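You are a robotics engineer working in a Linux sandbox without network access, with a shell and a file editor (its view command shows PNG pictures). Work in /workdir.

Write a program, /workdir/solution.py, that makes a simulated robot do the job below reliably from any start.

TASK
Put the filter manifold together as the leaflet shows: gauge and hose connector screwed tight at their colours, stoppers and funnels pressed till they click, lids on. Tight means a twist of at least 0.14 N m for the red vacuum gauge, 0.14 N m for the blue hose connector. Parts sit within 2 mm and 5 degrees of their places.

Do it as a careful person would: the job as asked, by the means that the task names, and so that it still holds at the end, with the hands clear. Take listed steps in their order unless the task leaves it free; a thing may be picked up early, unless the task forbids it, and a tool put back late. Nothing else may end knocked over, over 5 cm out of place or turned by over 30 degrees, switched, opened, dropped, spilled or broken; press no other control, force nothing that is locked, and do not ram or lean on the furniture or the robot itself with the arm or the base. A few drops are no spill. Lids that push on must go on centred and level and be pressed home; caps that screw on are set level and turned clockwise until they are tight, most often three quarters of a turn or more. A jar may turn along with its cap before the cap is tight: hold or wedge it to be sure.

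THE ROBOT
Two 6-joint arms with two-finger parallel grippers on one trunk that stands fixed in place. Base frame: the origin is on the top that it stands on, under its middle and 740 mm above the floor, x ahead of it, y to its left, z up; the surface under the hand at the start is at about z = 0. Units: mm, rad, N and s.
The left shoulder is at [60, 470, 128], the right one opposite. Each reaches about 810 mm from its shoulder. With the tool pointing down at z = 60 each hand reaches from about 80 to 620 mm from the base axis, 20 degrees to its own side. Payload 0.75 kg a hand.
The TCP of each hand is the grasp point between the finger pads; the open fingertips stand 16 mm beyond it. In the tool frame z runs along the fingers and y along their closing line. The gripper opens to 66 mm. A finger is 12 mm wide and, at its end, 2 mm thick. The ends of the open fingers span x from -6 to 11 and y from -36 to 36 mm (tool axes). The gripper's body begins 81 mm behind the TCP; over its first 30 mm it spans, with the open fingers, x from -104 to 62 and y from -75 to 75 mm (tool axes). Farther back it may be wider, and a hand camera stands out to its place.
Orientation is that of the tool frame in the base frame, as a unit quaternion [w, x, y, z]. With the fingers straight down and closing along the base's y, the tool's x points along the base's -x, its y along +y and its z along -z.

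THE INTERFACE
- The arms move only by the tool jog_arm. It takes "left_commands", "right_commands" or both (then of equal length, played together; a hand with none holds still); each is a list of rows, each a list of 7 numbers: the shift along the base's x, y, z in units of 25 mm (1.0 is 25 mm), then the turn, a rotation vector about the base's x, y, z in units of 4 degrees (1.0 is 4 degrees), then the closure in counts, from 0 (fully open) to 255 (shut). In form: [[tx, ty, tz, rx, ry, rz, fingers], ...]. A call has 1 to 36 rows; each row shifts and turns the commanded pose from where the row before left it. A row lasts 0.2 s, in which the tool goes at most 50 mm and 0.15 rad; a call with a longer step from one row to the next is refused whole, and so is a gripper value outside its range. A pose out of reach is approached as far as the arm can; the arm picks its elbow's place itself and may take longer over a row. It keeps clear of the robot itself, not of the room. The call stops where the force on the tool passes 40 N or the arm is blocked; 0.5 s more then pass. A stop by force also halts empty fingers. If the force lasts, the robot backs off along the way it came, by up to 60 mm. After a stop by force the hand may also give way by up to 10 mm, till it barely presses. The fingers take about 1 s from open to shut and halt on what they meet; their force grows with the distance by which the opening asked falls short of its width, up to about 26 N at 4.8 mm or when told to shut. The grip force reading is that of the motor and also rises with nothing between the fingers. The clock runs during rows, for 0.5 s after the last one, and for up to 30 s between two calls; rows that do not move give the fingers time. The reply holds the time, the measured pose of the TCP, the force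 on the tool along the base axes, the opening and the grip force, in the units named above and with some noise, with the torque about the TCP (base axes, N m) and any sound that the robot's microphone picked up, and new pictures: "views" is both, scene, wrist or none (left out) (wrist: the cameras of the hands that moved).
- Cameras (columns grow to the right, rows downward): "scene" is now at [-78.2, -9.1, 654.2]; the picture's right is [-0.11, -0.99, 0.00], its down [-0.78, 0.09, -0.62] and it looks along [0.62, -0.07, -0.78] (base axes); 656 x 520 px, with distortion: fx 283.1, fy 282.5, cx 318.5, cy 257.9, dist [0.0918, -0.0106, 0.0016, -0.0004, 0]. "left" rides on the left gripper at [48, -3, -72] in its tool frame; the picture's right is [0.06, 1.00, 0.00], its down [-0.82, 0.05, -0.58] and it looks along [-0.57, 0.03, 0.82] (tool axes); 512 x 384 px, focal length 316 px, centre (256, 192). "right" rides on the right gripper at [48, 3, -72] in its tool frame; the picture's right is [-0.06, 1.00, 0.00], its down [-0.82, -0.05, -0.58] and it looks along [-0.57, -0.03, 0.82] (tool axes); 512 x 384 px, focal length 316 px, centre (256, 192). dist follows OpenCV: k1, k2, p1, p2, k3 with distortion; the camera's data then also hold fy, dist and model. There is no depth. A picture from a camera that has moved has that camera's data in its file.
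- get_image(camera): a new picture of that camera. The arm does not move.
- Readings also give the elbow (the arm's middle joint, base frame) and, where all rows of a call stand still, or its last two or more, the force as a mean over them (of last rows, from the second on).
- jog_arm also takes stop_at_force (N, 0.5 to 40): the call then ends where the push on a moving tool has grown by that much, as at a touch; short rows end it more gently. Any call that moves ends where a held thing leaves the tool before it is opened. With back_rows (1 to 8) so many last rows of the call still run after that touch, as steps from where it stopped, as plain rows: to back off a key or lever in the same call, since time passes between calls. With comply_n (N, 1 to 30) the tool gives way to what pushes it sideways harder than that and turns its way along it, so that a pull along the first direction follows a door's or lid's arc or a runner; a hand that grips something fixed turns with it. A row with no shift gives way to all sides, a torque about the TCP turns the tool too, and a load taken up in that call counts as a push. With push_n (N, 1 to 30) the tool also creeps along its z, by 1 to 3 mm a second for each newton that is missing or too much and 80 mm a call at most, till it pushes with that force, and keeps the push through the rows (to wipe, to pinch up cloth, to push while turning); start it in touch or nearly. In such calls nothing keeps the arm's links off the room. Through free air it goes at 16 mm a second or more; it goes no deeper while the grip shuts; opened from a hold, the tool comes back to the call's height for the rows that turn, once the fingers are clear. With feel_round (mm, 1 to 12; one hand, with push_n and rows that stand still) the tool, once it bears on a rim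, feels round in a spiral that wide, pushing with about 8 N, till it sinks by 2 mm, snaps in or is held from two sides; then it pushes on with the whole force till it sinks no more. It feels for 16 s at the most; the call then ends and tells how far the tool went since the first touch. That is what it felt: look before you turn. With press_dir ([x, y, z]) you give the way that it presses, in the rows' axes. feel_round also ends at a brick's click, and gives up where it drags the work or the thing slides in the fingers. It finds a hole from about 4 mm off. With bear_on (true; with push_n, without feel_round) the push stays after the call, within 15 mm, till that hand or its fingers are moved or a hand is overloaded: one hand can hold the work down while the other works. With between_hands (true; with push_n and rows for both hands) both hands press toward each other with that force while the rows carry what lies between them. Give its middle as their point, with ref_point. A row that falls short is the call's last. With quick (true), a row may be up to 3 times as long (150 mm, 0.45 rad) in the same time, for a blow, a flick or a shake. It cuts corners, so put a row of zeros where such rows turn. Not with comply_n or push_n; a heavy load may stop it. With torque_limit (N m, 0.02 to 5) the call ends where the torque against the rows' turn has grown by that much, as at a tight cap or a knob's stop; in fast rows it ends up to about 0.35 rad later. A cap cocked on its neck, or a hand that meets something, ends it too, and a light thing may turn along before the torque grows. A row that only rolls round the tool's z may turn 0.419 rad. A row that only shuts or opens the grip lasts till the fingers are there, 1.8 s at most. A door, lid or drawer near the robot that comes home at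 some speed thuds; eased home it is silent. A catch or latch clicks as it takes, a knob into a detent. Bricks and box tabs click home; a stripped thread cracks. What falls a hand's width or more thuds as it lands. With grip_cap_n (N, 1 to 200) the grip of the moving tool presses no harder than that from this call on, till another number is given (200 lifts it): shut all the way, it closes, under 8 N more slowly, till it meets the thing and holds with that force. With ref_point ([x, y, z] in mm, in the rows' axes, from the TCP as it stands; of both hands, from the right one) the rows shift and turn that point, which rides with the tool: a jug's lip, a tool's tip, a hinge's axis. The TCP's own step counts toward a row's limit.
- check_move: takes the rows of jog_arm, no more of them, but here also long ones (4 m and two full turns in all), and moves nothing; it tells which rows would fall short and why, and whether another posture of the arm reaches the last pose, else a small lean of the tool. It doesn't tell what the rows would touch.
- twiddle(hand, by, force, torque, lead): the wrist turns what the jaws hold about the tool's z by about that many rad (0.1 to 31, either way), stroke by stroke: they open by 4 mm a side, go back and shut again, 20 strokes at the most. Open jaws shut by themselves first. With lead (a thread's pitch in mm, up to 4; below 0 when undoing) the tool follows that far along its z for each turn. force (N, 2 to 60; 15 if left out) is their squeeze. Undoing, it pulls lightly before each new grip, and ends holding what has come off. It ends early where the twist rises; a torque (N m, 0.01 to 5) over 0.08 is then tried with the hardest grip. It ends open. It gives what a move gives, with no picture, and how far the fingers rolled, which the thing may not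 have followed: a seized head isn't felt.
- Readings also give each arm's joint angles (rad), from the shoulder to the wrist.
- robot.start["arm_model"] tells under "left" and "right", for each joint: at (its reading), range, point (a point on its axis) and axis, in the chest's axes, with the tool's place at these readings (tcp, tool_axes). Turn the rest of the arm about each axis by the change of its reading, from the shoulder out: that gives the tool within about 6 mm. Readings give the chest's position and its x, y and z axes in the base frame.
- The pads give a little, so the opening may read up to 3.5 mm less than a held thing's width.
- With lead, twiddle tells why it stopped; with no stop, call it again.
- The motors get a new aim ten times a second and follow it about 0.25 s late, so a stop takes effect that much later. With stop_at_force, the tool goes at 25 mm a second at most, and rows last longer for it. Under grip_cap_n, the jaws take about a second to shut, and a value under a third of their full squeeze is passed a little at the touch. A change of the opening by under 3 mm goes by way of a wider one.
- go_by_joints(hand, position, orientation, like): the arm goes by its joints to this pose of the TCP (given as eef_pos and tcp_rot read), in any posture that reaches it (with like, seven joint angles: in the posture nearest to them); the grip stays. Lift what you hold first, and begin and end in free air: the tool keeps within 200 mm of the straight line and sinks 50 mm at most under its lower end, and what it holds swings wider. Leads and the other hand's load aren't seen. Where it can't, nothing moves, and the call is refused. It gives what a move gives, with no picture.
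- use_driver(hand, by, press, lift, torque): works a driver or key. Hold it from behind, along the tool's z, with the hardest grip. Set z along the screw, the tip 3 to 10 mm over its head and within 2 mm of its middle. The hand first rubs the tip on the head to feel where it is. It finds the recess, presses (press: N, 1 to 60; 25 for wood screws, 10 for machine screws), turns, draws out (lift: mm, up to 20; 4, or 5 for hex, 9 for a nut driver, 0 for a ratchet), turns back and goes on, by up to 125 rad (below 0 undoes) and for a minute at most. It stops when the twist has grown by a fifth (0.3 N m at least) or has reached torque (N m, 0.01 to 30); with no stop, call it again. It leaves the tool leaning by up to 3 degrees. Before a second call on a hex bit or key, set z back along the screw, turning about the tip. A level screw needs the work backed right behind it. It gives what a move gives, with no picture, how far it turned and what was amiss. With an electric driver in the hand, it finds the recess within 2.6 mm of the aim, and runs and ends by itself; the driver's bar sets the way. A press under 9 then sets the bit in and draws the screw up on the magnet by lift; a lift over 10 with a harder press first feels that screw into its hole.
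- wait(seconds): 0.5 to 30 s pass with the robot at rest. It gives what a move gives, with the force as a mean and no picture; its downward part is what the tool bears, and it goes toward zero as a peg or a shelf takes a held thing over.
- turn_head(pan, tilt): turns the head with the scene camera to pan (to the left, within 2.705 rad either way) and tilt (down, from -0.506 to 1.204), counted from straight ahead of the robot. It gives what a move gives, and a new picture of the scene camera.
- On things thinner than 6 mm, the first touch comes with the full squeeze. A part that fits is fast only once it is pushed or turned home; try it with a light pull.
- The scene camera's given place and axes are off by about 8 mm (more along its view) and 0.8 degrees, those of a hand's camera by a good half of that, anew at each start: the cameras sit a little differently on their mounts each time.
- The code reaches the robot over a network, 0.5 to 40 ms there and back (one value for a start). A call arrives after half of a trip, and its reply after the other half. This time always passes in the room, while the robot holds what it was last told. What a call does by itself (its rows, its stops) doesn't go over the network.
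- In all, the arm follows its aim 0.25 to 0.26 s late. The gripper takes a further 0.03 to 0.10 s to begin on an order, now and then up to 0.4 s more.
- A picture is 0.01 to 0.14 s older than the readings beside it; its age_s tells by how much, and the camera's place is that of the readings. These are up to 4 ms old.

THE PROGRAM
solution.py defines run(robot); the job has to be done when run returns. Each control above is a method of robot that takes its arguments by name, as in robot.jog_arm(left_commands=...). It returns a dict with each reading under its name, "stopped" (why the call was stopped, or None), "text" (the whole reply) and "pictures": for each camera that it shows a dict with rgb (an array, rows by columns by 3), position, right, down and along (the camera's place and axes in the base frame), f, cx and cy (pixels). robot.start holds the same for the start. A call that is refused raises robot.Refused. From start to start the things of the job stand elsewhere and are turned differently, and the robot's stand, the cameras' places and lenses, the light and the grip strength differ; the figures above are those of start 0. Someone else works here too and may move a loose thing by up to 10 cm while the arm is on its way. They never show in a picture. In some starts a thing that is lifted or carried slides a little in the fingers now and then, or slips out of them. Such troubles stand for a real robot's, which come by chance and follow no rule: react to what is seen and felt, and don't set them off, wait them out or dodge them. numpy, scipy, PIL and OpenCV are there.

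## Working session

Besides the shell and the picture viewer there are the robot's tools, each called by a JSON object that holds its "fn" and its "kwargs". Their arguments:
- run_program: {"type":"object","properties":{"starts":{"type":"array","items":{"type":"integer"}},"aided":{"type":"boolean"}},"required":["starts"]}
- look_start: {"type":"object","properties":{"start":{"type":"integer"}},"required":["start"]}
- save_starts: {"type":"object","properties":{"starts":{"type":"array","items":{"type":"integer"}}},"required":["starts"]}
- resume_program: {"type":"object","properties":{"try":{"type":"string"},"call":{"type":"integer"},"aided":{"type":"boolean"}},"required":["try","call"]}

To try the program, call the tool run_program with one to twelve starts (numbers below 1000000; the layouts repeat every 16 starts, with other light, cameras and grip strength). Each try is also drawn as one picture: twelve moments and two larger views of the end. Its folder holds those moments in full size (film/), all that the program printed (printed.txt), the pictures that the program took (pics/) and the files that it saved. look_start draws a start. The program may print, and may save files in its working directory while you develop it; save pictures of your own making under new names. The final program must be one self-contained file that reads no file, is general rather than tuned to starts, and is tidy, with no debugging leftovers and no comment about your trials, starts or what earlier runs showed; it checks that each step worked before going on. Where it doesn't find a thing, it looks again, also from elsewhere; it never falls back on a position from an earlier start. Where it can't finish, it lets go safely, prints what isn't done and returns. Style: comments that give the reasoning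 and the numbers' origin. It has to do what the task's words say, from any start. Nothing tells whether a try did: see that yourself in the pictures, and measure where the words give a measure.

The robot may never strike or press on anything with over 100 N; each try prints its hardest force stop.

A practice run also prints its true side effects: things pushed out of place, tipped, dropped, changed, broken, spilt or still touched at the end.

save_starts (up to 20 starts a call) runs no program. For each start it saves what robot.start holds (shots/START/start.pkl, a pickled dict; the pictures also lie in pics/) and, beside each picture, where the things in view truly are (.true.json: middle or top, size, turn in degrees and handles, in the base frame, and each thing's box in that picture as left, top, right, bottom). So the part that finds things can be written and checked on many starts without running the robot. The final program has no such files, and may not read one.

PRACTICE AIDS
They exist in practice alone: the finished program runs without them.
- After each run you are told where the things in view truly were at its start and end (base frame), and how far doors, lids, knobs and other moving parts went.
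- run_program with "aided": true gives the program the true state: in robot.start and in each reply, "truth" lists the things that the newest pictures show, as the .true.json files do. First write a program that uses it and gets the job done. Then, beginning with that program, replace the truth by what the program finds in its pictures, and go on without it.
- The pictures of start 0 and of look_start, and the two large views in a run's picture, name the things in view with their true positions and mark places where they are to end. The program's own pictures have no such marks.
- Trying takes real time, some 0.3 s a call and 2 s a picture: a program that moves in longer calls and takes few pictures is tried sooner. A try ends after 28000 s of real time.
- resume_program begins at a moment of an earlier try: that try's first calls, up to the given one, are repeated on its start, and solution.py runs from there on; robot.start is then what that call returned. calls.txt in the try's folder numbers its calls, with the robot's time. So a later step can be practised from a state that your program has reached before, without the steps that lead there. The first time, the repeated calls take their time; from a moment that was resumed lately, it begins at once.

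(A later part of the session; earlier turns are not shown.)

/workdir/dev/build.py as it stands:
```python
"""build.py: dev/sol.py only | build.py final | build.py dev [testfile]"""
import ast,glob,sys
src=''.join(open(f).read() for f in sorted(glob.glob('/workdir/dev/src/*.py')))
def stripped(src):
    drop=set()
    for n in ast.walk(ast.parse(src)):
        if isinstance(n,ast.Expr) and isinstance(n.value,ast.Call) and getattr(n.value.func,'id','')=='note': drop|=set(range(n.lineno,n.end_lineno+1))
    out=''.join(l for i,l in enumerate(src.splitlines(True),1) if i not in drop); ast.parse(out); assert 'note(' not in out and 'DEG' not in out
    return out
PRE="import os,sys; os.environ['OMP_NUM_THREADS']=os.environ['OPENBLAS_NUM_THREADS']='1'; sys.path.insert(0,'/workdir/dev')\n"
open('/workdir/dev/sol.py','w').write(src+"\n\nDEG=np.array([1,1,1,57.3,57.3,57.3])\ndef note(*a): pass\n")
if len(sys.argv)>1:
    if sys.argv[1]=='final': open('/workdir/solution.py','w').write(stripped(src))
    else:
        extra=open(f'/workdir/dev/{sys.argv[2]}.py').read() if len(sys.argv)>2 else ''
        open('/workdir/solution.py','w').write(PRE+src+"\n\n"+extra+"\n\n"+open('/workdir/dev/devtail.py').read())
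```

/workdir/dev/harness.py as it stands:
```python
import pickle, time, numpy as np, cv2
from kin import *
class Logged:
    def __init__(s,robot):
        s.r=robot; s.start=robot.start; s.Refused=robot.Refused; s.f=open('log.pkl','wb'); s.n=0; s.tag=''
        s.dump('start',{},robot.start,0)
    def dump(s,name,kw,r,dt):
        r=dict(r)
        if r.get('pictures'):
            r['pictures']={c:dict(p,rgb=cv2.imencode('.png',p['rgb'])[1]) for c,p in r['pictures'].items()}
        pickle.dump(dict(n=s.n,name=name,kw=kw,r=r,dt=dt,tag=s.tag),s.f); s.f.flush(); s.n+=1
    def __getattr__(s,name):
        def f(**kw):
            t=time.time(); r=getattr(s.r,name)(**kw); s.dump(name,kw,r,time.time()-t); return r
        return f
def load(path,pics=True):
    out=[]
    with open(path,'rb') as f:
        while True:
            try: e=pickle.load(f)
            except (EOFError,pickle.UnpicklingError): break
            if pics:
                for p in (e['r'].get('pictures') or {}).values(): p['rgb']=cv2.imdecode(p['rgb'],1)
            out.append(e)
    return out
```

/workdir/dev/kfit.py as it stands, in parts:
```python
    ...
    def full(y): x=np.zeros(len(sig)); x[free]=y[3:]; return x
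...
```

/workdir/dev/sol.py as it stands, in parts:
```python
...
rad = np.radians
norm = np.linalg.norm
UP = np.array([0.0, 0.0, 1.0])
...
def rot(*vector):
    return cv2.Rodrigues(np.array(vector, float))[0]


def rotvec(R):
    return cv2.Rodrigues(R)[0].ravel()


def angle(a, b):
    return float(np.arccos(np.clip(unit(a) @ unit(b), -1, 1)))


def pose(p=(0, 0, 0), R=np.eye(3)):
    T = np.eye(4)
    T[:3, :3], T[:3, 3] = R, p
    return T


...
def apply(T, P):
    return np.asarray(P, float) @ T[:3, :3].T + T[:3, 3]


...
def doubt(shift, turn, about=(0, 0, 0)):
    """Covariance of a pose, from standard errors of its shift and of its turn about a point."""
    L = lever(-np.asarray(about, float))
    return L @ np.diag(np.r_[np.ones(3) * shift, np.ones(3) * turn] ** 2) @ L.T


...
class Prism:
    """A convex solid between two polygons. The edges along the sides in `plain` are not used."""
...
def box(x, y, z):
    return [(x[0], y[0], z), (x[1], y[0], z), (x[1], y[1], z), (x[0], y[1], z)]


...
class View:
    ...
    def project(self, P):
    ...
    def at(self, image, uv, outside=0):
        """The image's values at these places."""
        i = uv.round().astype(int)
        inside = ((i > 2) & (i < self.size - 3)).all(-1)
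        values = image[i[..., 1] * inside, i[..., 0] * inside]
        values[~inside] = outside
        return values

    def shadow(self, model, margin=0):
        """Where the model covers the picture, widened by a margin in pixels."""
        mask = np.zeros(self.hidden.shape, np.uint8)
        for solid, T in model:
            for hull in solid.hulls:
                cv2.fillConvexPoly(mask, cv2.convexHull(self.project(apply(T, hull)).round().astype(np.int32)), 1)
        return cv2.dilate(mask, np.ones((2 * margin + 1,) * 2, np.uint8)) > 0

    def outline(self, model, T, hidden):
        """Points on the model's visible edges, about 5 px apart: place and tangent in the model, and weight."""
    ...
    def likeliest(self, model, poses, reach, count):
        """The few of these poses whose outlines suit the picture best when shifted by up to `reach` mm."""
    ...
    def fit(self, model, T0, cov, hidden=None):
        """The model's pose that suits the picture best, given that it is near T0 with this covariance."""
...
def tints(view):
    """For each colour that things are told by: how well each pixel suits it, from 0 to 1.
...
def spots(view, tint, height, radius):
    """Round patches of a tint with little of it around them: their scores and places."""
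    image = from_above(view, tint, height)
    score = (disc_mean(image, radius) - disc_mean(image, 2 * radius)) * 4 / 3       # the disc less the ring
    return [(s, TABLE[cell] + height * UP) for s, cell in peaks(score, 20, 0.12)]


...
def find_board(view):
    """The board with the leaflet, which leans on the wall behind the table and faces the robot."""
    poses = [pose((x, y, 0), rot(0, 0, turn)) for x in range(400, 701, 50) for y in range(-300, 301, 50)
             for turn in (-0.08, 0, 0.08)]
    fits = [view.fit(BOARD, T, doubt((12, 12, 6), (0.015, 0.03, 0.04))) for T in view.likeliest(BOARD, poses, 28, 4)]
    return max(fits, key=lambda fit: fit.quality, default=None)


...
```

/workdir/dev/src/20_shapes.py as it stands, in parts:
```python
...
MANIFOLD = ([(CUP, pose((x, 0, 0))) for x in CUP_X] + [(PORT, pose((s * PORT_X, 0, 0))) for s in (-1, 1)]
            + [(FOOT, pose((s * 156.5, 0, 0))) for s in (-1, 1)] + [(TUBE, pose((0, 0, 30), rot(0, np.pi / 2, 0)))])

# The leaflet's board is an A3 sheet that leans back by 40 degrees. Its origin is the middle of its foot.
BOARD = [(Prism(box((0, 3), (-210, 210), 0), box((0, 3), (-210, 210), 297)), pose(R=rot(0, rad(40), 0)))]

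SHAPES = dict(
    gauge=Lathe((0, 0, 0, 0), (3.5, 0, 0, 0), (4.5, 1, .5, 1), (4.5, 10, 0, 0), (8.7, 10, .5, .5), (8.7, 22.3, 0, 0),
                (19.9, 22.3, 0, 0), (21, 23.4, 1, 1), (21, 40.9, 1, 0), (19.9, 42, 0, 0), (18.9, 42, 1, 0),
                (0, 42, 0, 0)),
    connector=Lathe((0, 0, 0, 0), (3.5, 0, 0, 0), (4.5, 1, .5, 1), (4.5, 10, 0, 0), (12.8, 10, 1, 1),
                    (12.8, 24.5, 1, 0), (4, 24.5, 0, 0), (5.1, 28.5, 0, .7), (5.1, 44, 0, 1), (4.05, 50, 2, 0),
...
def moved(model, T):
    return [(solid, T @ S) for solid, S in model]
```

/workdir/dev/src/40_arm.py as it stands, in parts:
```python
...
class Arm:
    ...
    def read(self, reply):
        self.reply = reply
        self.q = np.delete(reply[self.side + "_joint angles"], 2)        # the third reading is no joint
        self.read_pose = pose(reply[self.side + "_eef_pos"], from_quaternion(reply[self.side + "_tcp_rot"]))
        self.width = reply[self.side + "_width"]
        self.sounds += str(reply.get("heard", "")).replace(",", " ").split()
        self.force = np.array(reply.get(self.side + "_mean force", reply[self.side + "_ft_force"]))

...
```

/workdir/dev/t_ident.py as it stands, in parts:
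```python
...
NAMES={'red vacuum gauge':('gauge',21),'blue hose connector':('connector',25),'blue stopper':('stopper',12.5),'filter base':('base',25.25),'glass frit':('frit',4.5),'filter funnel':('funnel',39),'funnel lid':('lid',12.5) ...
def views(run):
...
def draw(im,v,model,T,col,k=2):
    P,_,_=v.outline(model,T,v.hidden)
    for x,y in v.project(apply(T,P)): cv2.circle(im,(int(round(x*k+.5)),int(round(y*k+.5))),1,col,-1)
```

View /workdir/tmp/a.png

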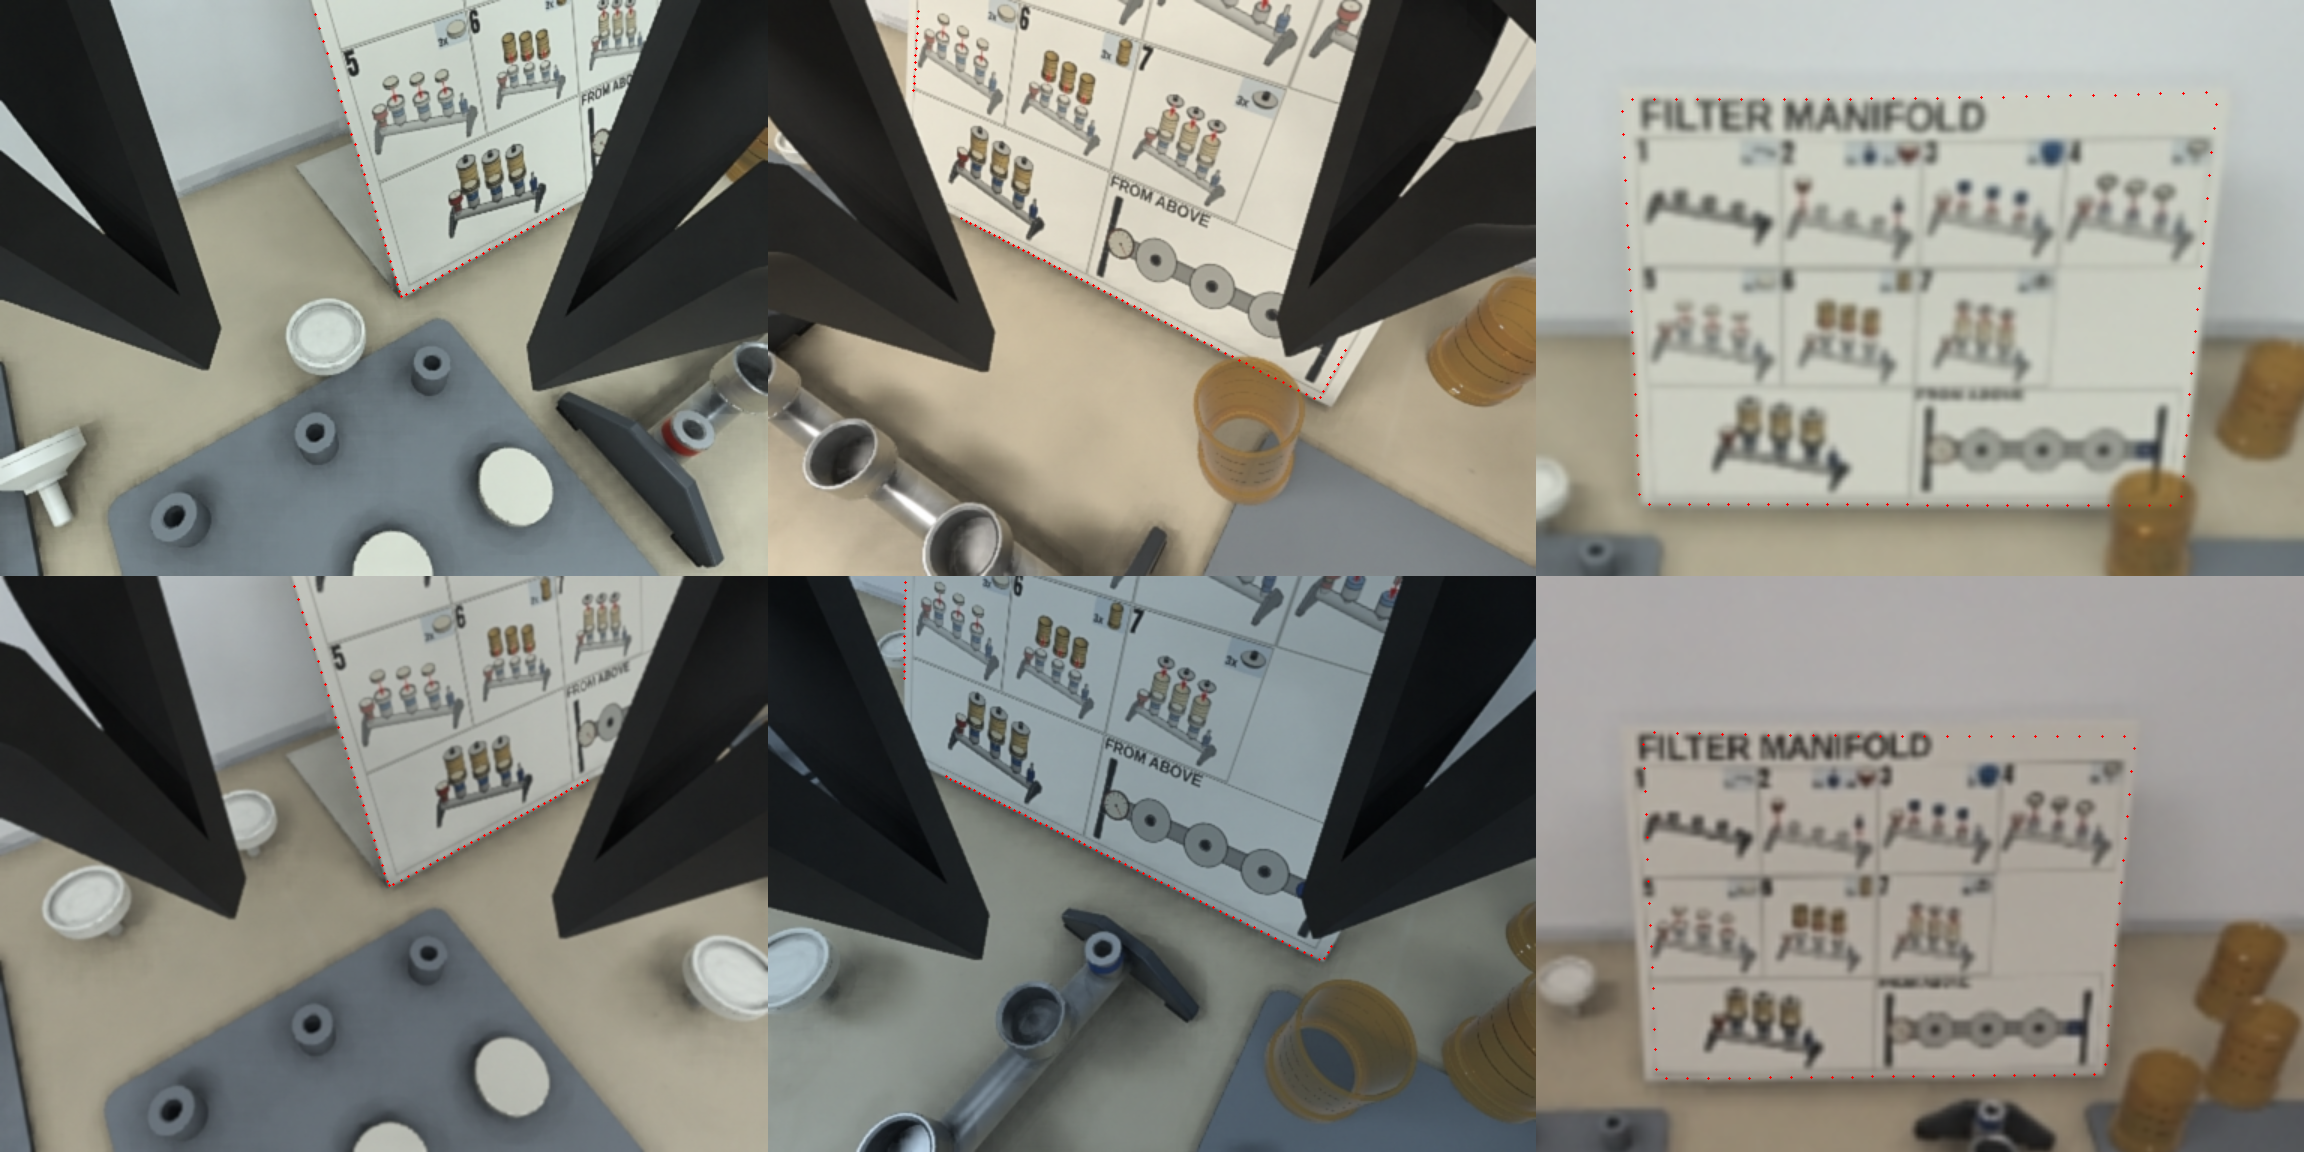

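```bash
cd /workdir/dev; cat > t_board.py <<'E'
from t_ident import *
D=[views(f'012_start{s}')[0] for s in (32,33,34,35,37,38,39,46)]
B0=[find_board(V[-1]).pose for V in D]
for w in (428,436,444):
  for l in (297,310,322):
    for lean in (25,30,35):
        M=[(Prism(box((0, 3), (-w/2, w/2), 0), box((0, 3), (-w/2, w/2), l)), pose(R=rot(0, rad(lean), 0)))]
        F=[V[-1].fit(M,pose(B[:3,3]*(1,1,0),rot(0,0,np.arctan2(B[1,0],B[0,0]))),doubt((12,12,2),(.01,.01,.03))) for V,B in zip(D,B0)]
        print(w,l,lean,'%.3f'%np.mean([f.quality for f in F]),np.array([f.pose[0,3] for f in F]),'%.1f'%np.mean([rotvec(f.pose[:3,:3])[1]*57.3 for f in F]))
# wall
for V in D[:4]:
    v=V[-1]; g=v.at(v.image,v.project(np.c_[np.arange(620,800,6.),np.full(30,330.),np.zeros(30)])); print((g[:,0]-g[:,2]).round().astype(int))
E
python t_board.py
```

```text
428 297 25 0.689 [534.6 538.2 482.3 532.8 467.9 535.8 534.1 489.2] 3.2
428 297 30 0.775 [532.1 535.4 480.2 530.2 465.9 533.5 531.2 486.2] 0.6
428 297 35 0.722 [529.3 532.1 477.3 527.2 462.8 530.6 528.2 483.6] -1.8
428 310 25 0.560 [515.4 547.  492.  542.4 475.6 540.9 542.8 472.6] 0.9
428 310 30 0.630 [537.3 539.9 487.5 537.6 459.4 537.1 535.7 489.7] -0.6
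428 310 35 0.511 [540.6 539.3 478.9 539.4 453.7 527.9 538.9 485.7] -0.0
428 322 25 0.621 [539.9 542.8 487.4 537.5 473.4 542.3 540.  494.4] 1.7
428 322 30 0.657 [536.3 539.  485.  533.5 467.9 535.9 534.9 491. ] -0.3
428 322 35 0.555 [533.7 534.8 481.4 530.4 465.8 537.8 533.  486.5] -0.5
436 297 25 0.585 [531.  543.1 483.3 540.9 463.3 532.4 544.8 484.5] 1.7
436 297 30 0.657 [536.7 540.3 488.3 535.3 472.6 538.7 542.3 493.5] 1.4
436 297 35 0.640 [533.7 536.9 485.  531.3 469.3 535.5 539.6 488.5] -0.9
436 310 25 0.540 [518.  553.3 495.4 547.5 462.2 538.2 549.2 474.1] 0.5
436 310 30 0.636 [517.2 549.4 490.  544.2 453.8 543.4 544.8 498.8] 0.5
436 310 35 0.615 [542.  544.4 489.2 539.8 462.  542.2 540.1 492.7] 0.1
436 322 25 0.547 [539.1 547.6 487.2 542.7 472.8 535.1 545.2 492.5] 1.5
436 322 30 0.704 [540.9 544.5 489.2 539.3 476.  544.  541.7 495.7] 1.1
436 322 35 0.649 [537.3 540.2 486.  535.  472.2 540.2 537.2 492.7] -1.2
444 297 25 0.577 [531.8 533.6 477.  548.1 463.4 535.2 529.4 486.1] 1.3
444 297 30 0.625 [533.2 548.1 479.4 543.7 464.6 533.1 547.3 485.9] 0.7
444 297 35 0.572 [536.9 543.8 490.6 540.1 471.9 538.9 543.3 484.1] -0.2
444 310 25 0.473 [515.8 535.7 486.9 529.7 464.1 540.7 545.8 474.7] -0.1
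444 310 30 0.605 [551.9 555.8 475.7 550.1 464.4 539.7 551.1 493.5] 0.7
444 310 35 0.649 [545.8 549.9 494.1 544.3 479.3 549.  545.2 500.2] 0.4
444 322 25 0.508 [539.7 542.7 486.8 538.6 472.5 539.3 539.1 493. ] 0.4
444 322 30 0.552 [538.9 540.9 486.9 543.8 473.5 540.7 546.7 493.3] 0.6
444 322 35 0.532 [538.1 544.5 488.2 539.2 475.2 538.8 541.8 493.1] 0.3
[30 30 30 30 30 30 30 29 29 29 29 29 30 30 30 30 29 28 28 26 22 15  7  2 -1 -1 -1 -1 -1 -1]
[21 20 19 21 20 20 26 28 30 32 32 32 31 30 30 30 30 28 24 17 10  7  5  6  6  6  6  7  6  6]
[31 32 32 32 32 32 31 31 30 29 25 17  7  0 -3 -4 -3 -3 -3 -4 -3 -4 -4 -4 -5 -4 -4 -3 -4 -4]
[34 35 35 36 35 36 35 35 34 34 34 35 35 35 34 34 34 34 33 31 26 18 12 12 10 10 10 11 11 11]
```

```bash
cd /workdir/dev; python - <<'E'
p='src/20_shapes.py'; s=open(p).read()
s=s.replace('''# The leaflet's board is an A3 sheet that leans back by 40 degrees. Its origin is the middle of its foot.
BOARD = [(Prism(box((0, 3), (-210, 210), 0), box((0, 3), (-210, 210), 297)), pose(R=rot(0, rad(40), 0)))]''',
'''# The leaflet's board leans back by 30 degrees. Its origin is the middle of its foot.
BOARD = [(Prism(box((0, 3), (-214, 214), 0), box((0, 3), (-214, 214), 297)), pose(R=rot(0, rad(30), 0)))]''')
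open(p,'w').write(s)
E
cat > t_id2.py <<'E'
from t_ident import *
CLUES=dict(blue=(20,13),red=(30,22),amber=(40,28),white=(30,20),dark=(22,7))
LOOK=dict(gauge=('red',32,(55,90)),connector=('blue',17,(70,90,110)),stopper=('blue',14,(75,)),base=('white',42,(60,85)),frit=('white',6,()),funnel=('amber',39,(90,)),lid=('dark',17,()))
def identify(v,kind,spot):
    tint,h,leans=LOOK[kind]; eye=v.pose[:3,3]; shape=SHAPES[kind]; poses=[]
    for lean,count in [(0,1),(15,6)]+[(l,20) for l in leans]+[(180,1)]*(kind not in('frit','lid')):
        for turn in np.arange(count)*2*np.pi/count:
            R=rot(0,0,turn)@rot(0,rad(lean),0); z=(9 if kind=='frit' else 3)-(shape.points@R[2]).min()+h*R[2,2]
            poses.append(pose(eye+(spot-eye)*(z-eye[2])/(spot[2]-eye[2])-h*R[:,2],R))
    model=[(shape,pose())]
    fits=[v.fit(model,T,doubt((4,4,5),.1,h*T[:3,2])) for T in v.likeliest(model,poses,14,3)]
    return max(fits,key=lambda f:f.quality,default=None)
ims=[]; rows=[]
for s in map(int,sys.argv[1:]):
    V,T=views(f'012_start{s}'); t0=time.time()
    for v in V:
        if v.cam=='scene': continue
        M,B=v.rest; v.hidden=v.hidden|v.shadow(moved(MANIFOLD,M),1)|v.shadow([(BOARD[0][0],B)],0)*False
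        C=tints(v); im=cv2.resize(v.image.astype(np.uint8)[...,::-1],None,fx=1.5,fy=1.5)
        bs=v.shadow([(BOARD[0][0],B)],0)
        for tint,(h,r) in CLUES.items():
            for sc,p in spots(v,C[tint]*~v.hidden*~(bs*(tint!='amber')),h,r)[:8]:
                if p[0]>B[0,3]+190: continue
                for kind in LOOK:
                    if LOOK[kind][0]!=tint: continue
                    f=identify(v,kind,p)
                    if f is None: continue
                    sh=v.shadow([(SHAPES[kind],f.pose)]); vis=sh&~v.hidden; ring=v.shadow([(SHAPES[kind],f.pose)],6)&~v.shadow([(SHAPES[kind],f.pose)],2)&~v.hidden
                    full=len(v.outline([(SHAPES[kind],pose())],f.pose,v.hidden*False)[0])
                    mid=apply(f.pose,{k:h for k,h in NAMES.values()}[kind]*UP); near=[(norm(c-mid),k,tl) for k,c,tl in T]; d,k,tl=min(near)
                    lean=np.degrees(angle(f.pose[:3,2],UP)); ok=(k==kind and d<12 and abs(lean-tl)<12)
                    low=apply(f.pose,SHAPES[kind].points)[:,2].min()
                    rows.append((kind,ok,f.quality,f.count,C[tint][vis].mean() if vis.any() else 0,C[tint][ring].mean() if ring.any() else 0,sc,low,lean,s,v.n,k if d<40 else '-',d,mid,vis.sum()/max(sh.sum(),1)))
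                    if f.quality>.5: draw(im,v,[(SHAPES[kind],pose())],f.pose,(0,255,0) if ok else (0,0,255),1.5)
        ims.append(im[::-1,::-1])
    print(s,time.time()-t0)
pickle.dump(rows,open('/workdir/tmp/rows%s.pkl'%sys.argv[1],'wb'))
cv2.imwrite('/workdir/tmp/a%s.png'%sys.argv[1],np.vstack([np.hstack(ims[i:i+3]) for i in range(0,9,3)]))
E
python build.py; (python t_id2.py 32 33 34 35 &  python t_id2.py 37 38 39 46; wait) 2>&1 | tail; python - <<'E'
import pickle,numpy as np
np.set_printoptions(precision=0,suppress=True)
R=pickle.load(open('/workdir/tmp/rows32.pkl','rb'))+pickle.load(open('/workdir/tmp/rows37.pkl','rb'))
for kind in ('stopper','base','frit','funnel','lid'):
    g=[r for r in R if r[0]==kind and r[1]]; b=sorted([r for r in R if r[0]==kind and not r[1]],key=lambda r:-r[2])
    print(kind,len(g),len(b))
    for i,n in ((2,'q'),(3,'n'),(4,'in'),(5,'ring'),(6,'spot'),(7,'low'),(12,'d')): print('   ',n,' '.join('%.2f'%x for x in np.percentile([r[i] for r in g],[0,10,50,90,100])),end='')
    print()
    for r in b[:7]: print('    BAD q %.2f n %d in %.2f ring %.2f spot %.2f low %.0f lean %.0f s%d #%d %s %.0f'%r[2:13],r[13],'vis %.2f'%r[14])
for kind in ('gauge','connector'):
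    print(kind)
    for r in sorted([r for r in R if r[0]==kind],key=lambda r:-r[2])[:26]: print('    q %.2f n %d in %.2f ring %.2f spot %.2f low %.0f lean %.0f s%d #%d %s %.0f'%r[2:13],r[13],'vis %.2f'%r[14])
E
```

```text
37 20.66572141647339
38 32.556931018829346
39 36.05499720573425
46 35.70704627037048
32 27.585453033447266
33 36.600589752197266
34 33.98720383644104
35 34.99155330657959
stopper 78 97
    q 0.52 0.73 0.82 0.89 0.94    n 15.00 43.40 52.00 56.00 57.00    in 0.43 0.79 0.87 0.95 0.98    ring 0.00 0.00 0.00 0.00 0.10    spot 0.29 0.56 0.61 0.69 0.76    low -8.62 -2.57 0.05 4.44 6.94    d 0.40 2.28 5.01 8.76 11.54
    BAD q 0.81 n 42 in 0.40 ring 0.05 spot 0.75 low 6 lean 25 s37 #27 - 85 [199. 483.  23.] vis 1.00
    BAD q 0.75 n 17 in 0.58 ring 0.00 spot 0.74 low 9 lean 4 s37 #27 - 146 [549. 481.  22.] vis 1.00
    BAD q 0.75 n 52 in 0.94 ring 0.15 spot 0.48 low 3 lean 0 s35 #27 stopper 14 [313. 307.  15.] vis 1.00
    BAD q 0.74 n 52 in 0.94 ring 0.15 spot 0.55 low 3 lean 0 s35 #27 stopper 14 [313. 307.  16.] vis 1.00
    BAD q 0.74 n 25 in 0.18 ring 0.00 spot 0.29 low 3 lean 5 s38 #14 - 150 [ 259. -549.   16.] vis 1.00
    BAD q 0.72 n 15 in 0.24 ring 0.00 spot 0.13 low 5 lean 29 s38 #27 - 95 [582. 462.  22.] vis 1.00
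    BAD q 0.71 n 68 in 0.45 ring 0.00 spot 0.61 low 5 lean 92 s46 #17 - 87 [206. 481.  23.] vis 1.00
base 53 415
    q 0.61 0.64 0.72 0.81 0.88    n 42.00 55.00 68.00 93.60 112.00    in 0.52 0.66 0.80 0.93 0.95    ring 0.00 0.00 0.00 0.13 0.45    spot 0.41 0.50 0.60 0.66 0.67    low -3.86 -1.90 0.56 5.89 7.50    d 0.71 2.52 5.98 9.31 10.13
    BAD q 0.84 n 99 in 0.95 ring 0.24 spot 0.56 low -0 lean 12 s37 #18 base 8 [113. 279.  25.] vis 1.00
    BAD q 0.83 n 15 in 0.94 ring 0.00 spot 0.16 low 11 lean 31 s39 #15 base 18 [480. 422.  35.] vis 1.00
    BAD q 0.82 n 86 in 0.98 ring 0.14 spot 0.64 low 1 lean 15 s46 #14 base 9 [163.  71.  27.] vis 1.00
    BAD q 0.82 n 61 in 0.04 ring 0.58 spot 0.14 low 2 lean 69 s46 #15 - 70 [449.  54.  22.] vis 0.51
    BAD q 0.81 n 54 in 0.02 ring 0.54 spot 0.19 low 2 lean 62 s33 #15 - 166 [497. -34.  19.] vis 0.57
    BAD q 0.80 n 13 in 0.65 ring 0.15 spot 0.47 low -3 lean 171 s38 #27 - 93 [553. 492.  26.] vis 1.00
    BAD q 0.80 n 17 in 0.63 ring 0.02 spot 0.57 low -1 lean 172 s39 #27 - 85 [513. 482.  27.] vis 1.00
frit 51 416
    q 0.71 0.86 0.93 0.97 0.98    n 13.00 18.00 26.00 34.00 40.00    in 0.61 0.67 0.75 0.89 0.96    ring 0.00 0.00 0.00 0.00 0.25    spot 0.15 0.36 0.74 0.75 0.77    low 5.67 7.60 11.24 12.77 14.42    d 0.74 2.05 5.26 8.48 11.99
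    BAD q 0.98 n 32 in 0.92 ring 0.00 spot 0.66 low -12 lean 6 s34 #31 gauge 26 [ 119. -305.   -5.] vis 1.00
    BAD q 0.93 n 17 in 0.96 ring 0.00 spot 0.41 low 8 lean 28 s46 #30 lid 9 [ 309. -257.   22.] vis 0.45
    BAD q 0.91 n 27 in 0.68 ring 0.10 spot 0.63 low 5 lean 2 s37 #27 frit 13 [311. 298.  10.] vis 1.00
    BAD q 0.89 n 14 in 0.66 ring 0.00 spot 0.22 low 5 lean 28 s39 #30 lid 9 [ 358. -258.   19.] vis 0.31
    BAD q 0.87 n 30 in 0.74 ring 0.00 spot 0.75 low 8 lean 2 s35 #27 frit 12 [370. 158.  13.] vis 1.00
    BAD q 0.86 n 34 in 0.63 ring 0.00 spot 0.70 low 16 lean 27 s38 #31 - 84 [ 294. -217.   30.] vis 1.00
    BAD q 0.83 n 16 in 0.67 ring 0.00 spot 0.34 low 11 lean 25 s37 #30 lid 15 [ 303. -260.   24.] vis 0.56
funnel 33 169
    q 0.49 0.56 0.66 0.81 0.85    n 39.00 52.40 101.00 127.00 135.00    in 0.33 0.49 0.87 0.91 0.95    ring 0.00 0.00 0.00 0.12 0.28    spot 0.25 0.41 0.69 0.75 0.82    low -6.01 -1.31 0.37 6.73 10.17    d 0.99 1.64 5.23 10.46 11.76
    BAD q 0.92 n 16 in 0.95 ring 0.53 spot 0.63 low 16 lean 91 s32 #14 funnel 38 [ 650. -381.   46.] vis 0.48
    BAD q 0.87 n 29 in 0.92 ring 0.00 spot 0.72 low -2 lean 176 s32 #30 funnel 1 [ 648. -516.   39.] vis 1.00
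    BAD q 0.85 n 46 in 0.63 ring 0.04 spot 0.52 low -11 lean 177 s46 #28 funnel 19 [ 438. -348.   29.] vis 1.00
    BAD q 0.83 n 15 in 0.85 ring 0.00 spot 0.71 low 1 lean 179 s34 #14 funnel 20 [ 399. -452.   41.] vis 1.00
    BAD q 0.83 n 29 in 0.90 ring 0.00 spot 0.70 low 1 lean 1 s35 #14 funnel 17 [ 501. -397.   41.] vis 1.00
    BAD q 0.82 n 15 in 0.71 ring 0.00 spot 0.21 low 9 lean 167 s38 #28 funnel 22 [ 609. -298.   54.] vis 0.11
    BAD q 0.82 n 12 in 0.92 ring 0.00 spot 0.65 low 24 lean 7 s38 #14 - 62 [ 598. -367.   66.] vis 0.54
lid 35 429
    q 0.80 0.82 0.87 0.90 0.91    n 31.00 32.40 48.00 61.60 64.00    in 0.06 0.09 0.13 0.18 0.21    ring 0.00 0.00 0.02 0.07 0.15    spot 0.20 0.45 0.62 0.67 0.67    low -2.35 1.80 4.15 6.39 10.55    d 1.18 2.41 3.99 10.06 11.94
    BAD q 0.93 n 13 in 0.10 ring 0.06 spot 0.58 low 3 lean 14 s33 #14 lid 17 [ 368. -546.   21.] vis 1.00
    BAD q 0.87 n 40 in 0.21 ring 0.00 spot 0.56 low 2 lean 2 s32 #14 lid 13 [ 379. -308.   15.] vis 0.80
    BAD q 0.86 n 41 in 0.20 ring 0.03 spot 0.57 low 1 lean 2 s35 #14 lid 12 [ 378. -308.   14.] vis 0.79
    BAD q 0.86 n 42 in 0.24 ring 0.00 spot 0.55 low 1 lean 2 s32 #14 lid 16 [ 421. -403.   15.] vis 1.00
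    BAD q 0.85 n 43 in 0.21 ring 0.07 spot 0.55 low 1 lean 2 s37 #14 lid 13 [ 294. -365.   14.] vis 1.00
    BAD q 0.85 n 41 in 0.23 ring 0.01 spot 0.41 low -2 lean 3 s35 #14 lid 18 [ 382. -402.   12.] vis 1.00
    BAD q 0.85 n 40 in 0.24 ring 0.01 spot 0.53 low 1 lean 2 s35 #14 lid 15 [ 381. -399.   14.] vis 1.00
gauge
    q 0.96 n 15 in 0.85 ring 0.00 spot 0.28 low 5 lean 178 s37 #30 - 98 [ 228. -218.   27.] vis 1.00
    q 0.90 n 24 in 0.65 ring 0.00 spot 0.33 low 4 lean 1 s38 #30 - 87 [ 289. -218.   25.] vis 1.00
    q 0.90 n 62 in 0.17 ring 0.00 spot 0.16 low 2 lean 2 s46 #31 - 133 [ 185. -241.   23.] vis 1.00
    q 0.82 n 17 in 0.32 ring 0.00 spot 0.60 low -0 lean 170 s46 #14 - 145 [ 208. -563.   24.] vis 1.00
    q 0.74 n 67 in 0.60 ring 0.00 spot 0.52 low -2 lean 90 s39 #31 gauge 3 [ 217. -240.   20.] vis 1.00
    q 0.70 n 51 in 0.40 ring 0.00 spot 0.59 low 2 lean 1 s37 #14 - 91 [ 227. -246.   23.] vis 1.00
    q 0.70 n 54 in 0.60 ring 0.00 spot 0.53 low 2 lean 90 s39 #14 gauge 8 [ 210. -241.   23.] vis 1.00
    q 0.69 n 40 in 0.43 ring 0.00 spot 0.73 low 2 lean 0 s33 #14 - 90 [ 279. -381.   23.] vis 1.00
    q 0.69 n 50 in 0.22 ring 0.00 spot 0.21 low 5 lean 1 s32 #30 - 92 [ 283. -344.   26.] vis 0.93
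    q 0.68 n 52 in 0.38 ring 0.00 spot 0.55 low -1 lean 1 s46 #14 - 130 [ 188. -246.   20.] vis 1.00
    q 0.68 n 42 in 0.46 ring 0.00 spot 0.74 low 2 lean 0 s35 #14 - 101 [ 268. -374.   23.] vis 1.00
    q 0.67 n 26 in 0.25 ring 0.01 spot 0.59 low 2 lean 175 s37 #27 - 157 [197. 554.  25.] vis 1.00
    q 0.67 n 55 in 0.25 ring 0.00 spot 0.31 low 0 lean 5 s38 #31 - 83 [ 293. -218.   22.] vis 1.00
    q 0.66 n 42 in 0.46 ring 0.00 spot 0.74 low 2 lean 2 s32 #14 - 87 [ 296. -357.   23.] vis 1.00
    q 0.66 n 22 in 0.91 ring 0.00 spot 0.33 low 14 lean 89 s39 #30 gauge 28 [ 194. -247.   35.] vis 1.00
    q 0.66 n 15 in 0.34 ring 0.00 spot 0.59 low 4 lean 172 s34 #14 - 165 [ 191. -565.   28.] vis 1.00
    q 0.66 n 42 in 0.01 ring 0.09 spot 0.52 low -3 lean 25 s39 #27 - 99 [244. 492.  17.] vis 1.00
    q 0.65 n 51 in 0.38 ring 0.00 spot 0.57 low 4 lean 1 s38 #14 - 83 [ 292. -224.   25.] vis 1.00
    q 0.64 n 48 in 0.39 ring 0.00 spot 0.62 low 1 lean 1 s34 #14 gauge 12 [ 113. -313.   22.] vis 1.00
    q 0.63 n 13 in 0.47 ring 0.01 spot 0.58 low 6 lean 100 s39 #14 - 167 [ 254. -555.   30.] vis 1.00
    q 0.62 n 61 in 0.24 ring 0.00 spot 0.22 low 0 lean 7 s37 #31 - 92 [ 229. -233.   21.] vis 1.00
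    q 0.62 n 56 in 0.25 ring 0.00 spot 0.27 low 8 lean 2 s32 #31 - 91 [ 285. -345.   29.] vis 0.98
    q 0.62 n 61 in 0.11 ring 0.00 spot 0.14 low -5 lean 11 s35 #30 - 108 [ 266. -356.   16.] vis 1.00
    q 0.61 n 12 in 0.43 ring 0.00 spot 0.50 low 3 lean 99 s34 #27 - 206 [210. 587.  27.] vis 1.00
    q 0.61 n 62 in 0.17 ring 0.00 spot 0.15 low -5 lean 4 s33 #30 - 97 [ 274. -371.   17.] vis 1.00
    q 0.61 n 61 in 0.25 ring 0.00 spot 0.26 low -1 lean 6 s33 #31 - 95 [ 275. -374.   20.] vis 1.00
connector
    q 0.91 n 39 in 0.64 ring 0.00 spot 0.65 low 5 lean 0 s39 #31 - 118 [ 252. -410.   30.] vis 1.00
    q 0.91 n 13 in 0.69 ring 0.00 spot 0.53 low 7 lean 77 s46 #27 - 250 [547. 471.  23.] vis 1.00
    q 0.89 n 38 in 0.58 ring 0.00 spot 0.50 low -14 lean 176 s37 #31 - 169 [ 138. -297.   11.] vis 1.00
    q 0.86 n 42 in 0.65 ring 0.00 spot 0.57 low 2 lean 0 s32 #30 - 94 [ 276. -507.   27.] vis 1.00
    q 0.83 n 12 in 0.75 ring 0.00 spot 0.82 low 3 lean 24 s46 #14 - 160 [ 209. -585.   27.] vis 1.00
    q 0.83 n 40 in 0.43 ring 0.00 spot 0.44 low 2 lean 0 s46 #30 - 124 [ 199. -382.   27.] vis 1.00
    q 0.81 n 19 in 0.31 ring 0.00 spot 0.39 low 1 lean 66 s32 #27 - 76 [588. 417.  19.] vis 0.76
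    q 0.81 n 42 in 0.63 ring 0.00 spot 0.50 low -1 lean 1 s39 #30 - 119 [ 251. -406.   24.] vis 1.00
    q 0.80 n 17 in 0.65 ring 0.03 spot 0.74 low 6 lean 101 s37 #27 - 160 [560. 498.  19.] vis 1.00
    q 0.80 n 13 in 0.40 ring 0.04 spot 0.24 low 0 lean 117 s33 #29 - 214 [ 604. -641.   15.] vis 0.19
    q 0.80 n 42 in 0.64 ring 0.00 spot 0.55 low -1 lean 0 s46 #31 - 122 [ 203. -388.   24.] vis 1.00
    q 0.80 n 36 in 0.53 ring 0.00 spot 0.68 low 2 lean 1 s39 #14 - 123 [ 245. -422.   27.] vis 1.00
    q 0.78 n 34 in 0.56 ring 0.00 spot 0.71 low 6 lean 59 s46 #14 - 126 [ 205. -404.   24.] vis 1.00
    q 0.76 n 30 in 0.57 ring 0.14 spot 0.75 low -1 lean 69 s37 #27 - 86 [207. 484.  16.] vis 1.00
    q 0.76 n 34 in 0.50 ring 0.00 spot 0.76 low 2 lean 66 s37 #14 - 168 [ 135. -309.   20.] vis 1.00
    q 0.75 n 48 in 0.48 ring 0.00 spot 0.63 low -1 lean 89 s33 #30 - 145 [ 230. -440.   12.] vis 1.00
    q 0.74 n 22 in 0.75 ring 0.00 spot 0.56 low 6 lean 88 s35 #31 lid 38 [ 309. -487.   20.] vis 1.00
    q 0.74 n 22 in 0.44 ring 0.00 spot 0.74 low 3 lean 89 s35 #27 - 178 [609. 448.  16.] vis 1.00
    q 0.74 n 14 in 0.54 ring 0.02 spot 0.35 low 4 lean 18 s46 #18 stopper 18 [ 97. 189.  29.] vis 0.39
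    q 0.74 n 30 in 0.58 ring 0.00 spot 0.75 low 2 lean 91 s38 #14 - 77 [ 290. -346.   15.] vis 1.00
    q 0.73 n 45 in 0.48 ring 0.00 spot 0.69 low 18 lean 116 s35 #30 - 153 [ 262. -614.   32.] vis 1.00
    q 0.73 n 29 in 0.54 ring 0.00 spot 0.63 low -1 lean 112 s35 #14 lid 39 [ 309. -492.   13.] vis 1.00
    q 0.73 n 30 in 0.39 ring 0.00 spot 0.61 low 4 lean 75 s33 #17 - 115 [593. 441.  20.] vis 1.00
    q 0.72 n 42 in 0.48 ring 0.00 spot 0.62 low -1 lean 69 s46 #30 - 167 [ 205. -592.   17.] vis 1.00
    q 0.71 n 48 in 0.50 ring 0.00 spot 0.68 low 13 lean 117 s33 #30 - 128 [ 247. -625.   27.] vis 1.00
    q 0.70 n 23 in 0.69 ring 0.48 spot 0.58 low 2 lean 66 s33 #31 stopper 20 [187. 184.  19.] vis 1.00
```

```bash
cd /workdir/dev; cat > t_clue.py <<'E'
from t_ident import *
CLUES=dict(red=(30,18),blue=(20,13),amber=(40,25),dark=(22,7),white=(30,20))
COL=dict(red=(0,0,255),blue=(255,0,0),amber=(0,160,255),dark=(0,0,0),white=(255,0,255))
TK=dict(gauge='red',connector='blue',stopper='blue',base='white',frit='white',funnel='amber',lid='dark')
ims=[]
for s in (32,33,34,35,37,38,39,46):
    V,T=views(f'012_start{s}'); v=V[-1]; M,B=v.rest; b=find_board(v).pose
    C=tints(v); free=~v.shadow(moved(MANIFOLD,M),1); bs=v.shadow(moved(BOARD,b),1); im=cv2.resize(v.image.astype(np.uint8)[...,::-1],None,fx=2,fy=2,interpolation=cv2.INTER_CUBIC); out=[]
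    for tint,(h,r) in CLUES.items():
        L=[]
        for sc,p in spots(v,C[tint]*free*~(bs*(tint!='amber')),h,r):
            if p[0]>b[0,3]+190 or min(norm(p[:2]-c) for c in((60,470),(60,-470)))<125 or norm(p[:2])<80: continue
            hit=[k for k,c,_ in T if TK[k]==tint and norm(c[:2]-p[:2])<25]; L.append('%.2f%s'%(sc,'*' if hit else ''))
            x,y=v.project(p)*2; cv2.circle(im,(int(x),int(y)),10,COL[tint],1); cv2.putText(im,'%d'%(sc*100),(int(x)+9,int(y)-6),0,.38,COL[tint],1)
        out.append(tint+' '+' '.join(L[:13]))
    print(s,' | '.join(out)); ims.append(im[330:930,60:1260])
cv2.imwrite('/workdir/tmp/a.png',np.vstack([np.hstack(ims[i:i+2]) for i in range(0,6,2)]))
E
python t_clue.py
```

```text
32 red 0.49 0.48 0.44 0.43 0.40 | blue 0.78 0.77* 0.75 0.70 0.69* 0.67 0.62* 0.61 | amber 0.72 0.72 0.72 0.71 0.71 0.69 0.37 0.36 0.34 0.33 | dark 0.63* 0.61* 0.59* 0.51 0.49 0.44 0.44 0.43 0.43 0.42 0.41 0.40 0.36 | white 0.77* 0.76* 0.75* 0.68 0.64* 0.61* 0.54* 0.35 0.34 0.22 0.22 0.22 0.19
33 red 0.50 0.48 0.44 0.42 0.41 | blue 0.79 0.76* 0.76 0.73* 0.70 0.69 0.65* 0.63 | amber 0.71* 0.70 0.57 0.57 0.46 0.46 0.42 0.36 0.35 0.31 | dark 0.60* 0.59* 0.59* 0.50 0.49 0.48 0.44 0.43 0.42 0.42 0.41 0.40 0.40 | white 0.76* 0.75* 0.75* 0.70 0.59* 0.56* 0.56 0.41 0.26 0.25 0.21 0.21 0.21
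34 red 0.48 0.48 0.42 0.40 0.32* | blue 0.74* 0.73 0.70 0.66 0.65 0.63* 0.61* 0.16 | amber 0.72 0.72 0.72 0.72 0.70 0.69 0.38 0.35 0.34 0.32 | dark 0.63* 0.62* 0.60* 0.50 0.48 0.47 0.45 0.44 0.43 0.42 0.41 0.41 0.40 | white 0.76* 0.75* 0.75* 0.66 0.61* 0.58* 0.57* 0.42 0.26 0.24 0.23 0.22 0.19
35 red 0.51 0.50 0.46 0.44 0.42 | blue 0.77* 0.75 0.74 0.66 0.64 0.60 0.59* 0.58* | amber 0.73 0.72 0.71 0.71 0.71 0.69 0.41 0.40 0.37 0.31 | dark 0.61* 0.59* 0.58* 0.47 0.45 0.45 0.45 0.43 0.42 0.41 0.40 0.40 0.39 | white 0.75* 0.75* 0.73* 0.68* 0.68 0.65* 0.62 0.43 0.37 0.33 0.22 0.22 0.21
37 red 0.51 0.49 0.47 0.46 0.36 | blue 0.76 0.75* 0.74 0.72 0.69 0.64 0.60* 0.59* | amber 0.73 0.72 0.72 0.71 0.71 0.70 0.41 0.36 0.35 0.34 0.18 | dark 0.63* 0.62* 0.60* 0.51 0.45 0.44 0.43 0.43 0.42 0.42 0.41 0.41 0.40 | white 0.76* 0.75* 0.68 0.67* 0.65* 0.62* 0.58* 0.43 0.35 0.35 0.26 0.25 0.24
38 red 0.52 0.49 0.46 0.46 0.38 | blue 0.77 0.73* 0.73 0.72 0.71 0.69 0.61* 0.57* | amber 0.72 0.72 0.72 0.70 0.70 0.70 0.38 0.37 0.36 0.32 | dark 0.64* 0.59* 0.58* 0.48 0.46 0.44 0.43 0.43 0.43 0.42 0.41 0.41 0.40 | white 0.76* 0.76* 0.75* 0.68 0.65* 0.62 0.57 0.42 0.35 0.29 0.21 0.21 0.20
39 red 0.63* 0.50 0.48 0.47 0.46 | blue 0.76 0.75 0.73 0.70* 0.68 0.67 0.65* 0.59* | amber 0.72 0.72 0.72 0.71 0.70 0.69 0.39 0.37 0.34 0.34 | dark 0.63* 0.59* 0.59* 0.48 0.47 0.46 0.44 0.44 0.43 0.42 0.40 0.39 0.39 | white 0.76* 0.75* 0.68* 0.64* 0.63* 0.57* 0.44 0.34 0.33 0.29 0.28 0.27 0.17
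46 red 0.50 0.47 0.43 0.42 0.30 | blue 0.75* 0.75 0.74 0.73 0.69* 0.67 0.64 0.62* | amber 0.73 0.72 0.72 0.72 0.71 0.70 0.39 0.37 0.34 0.32 | dark 0.63* 0.62* 0.61* 0.49 0.46 0.44 0.43 0.42 0.41 0.40 0.39 0.39 0.39 | white 0.76* 0.76* 0.75* 0.75* 0.65 0.65* 0.57 0.42 0.34 0.31 0.23 0.23 0.22
```

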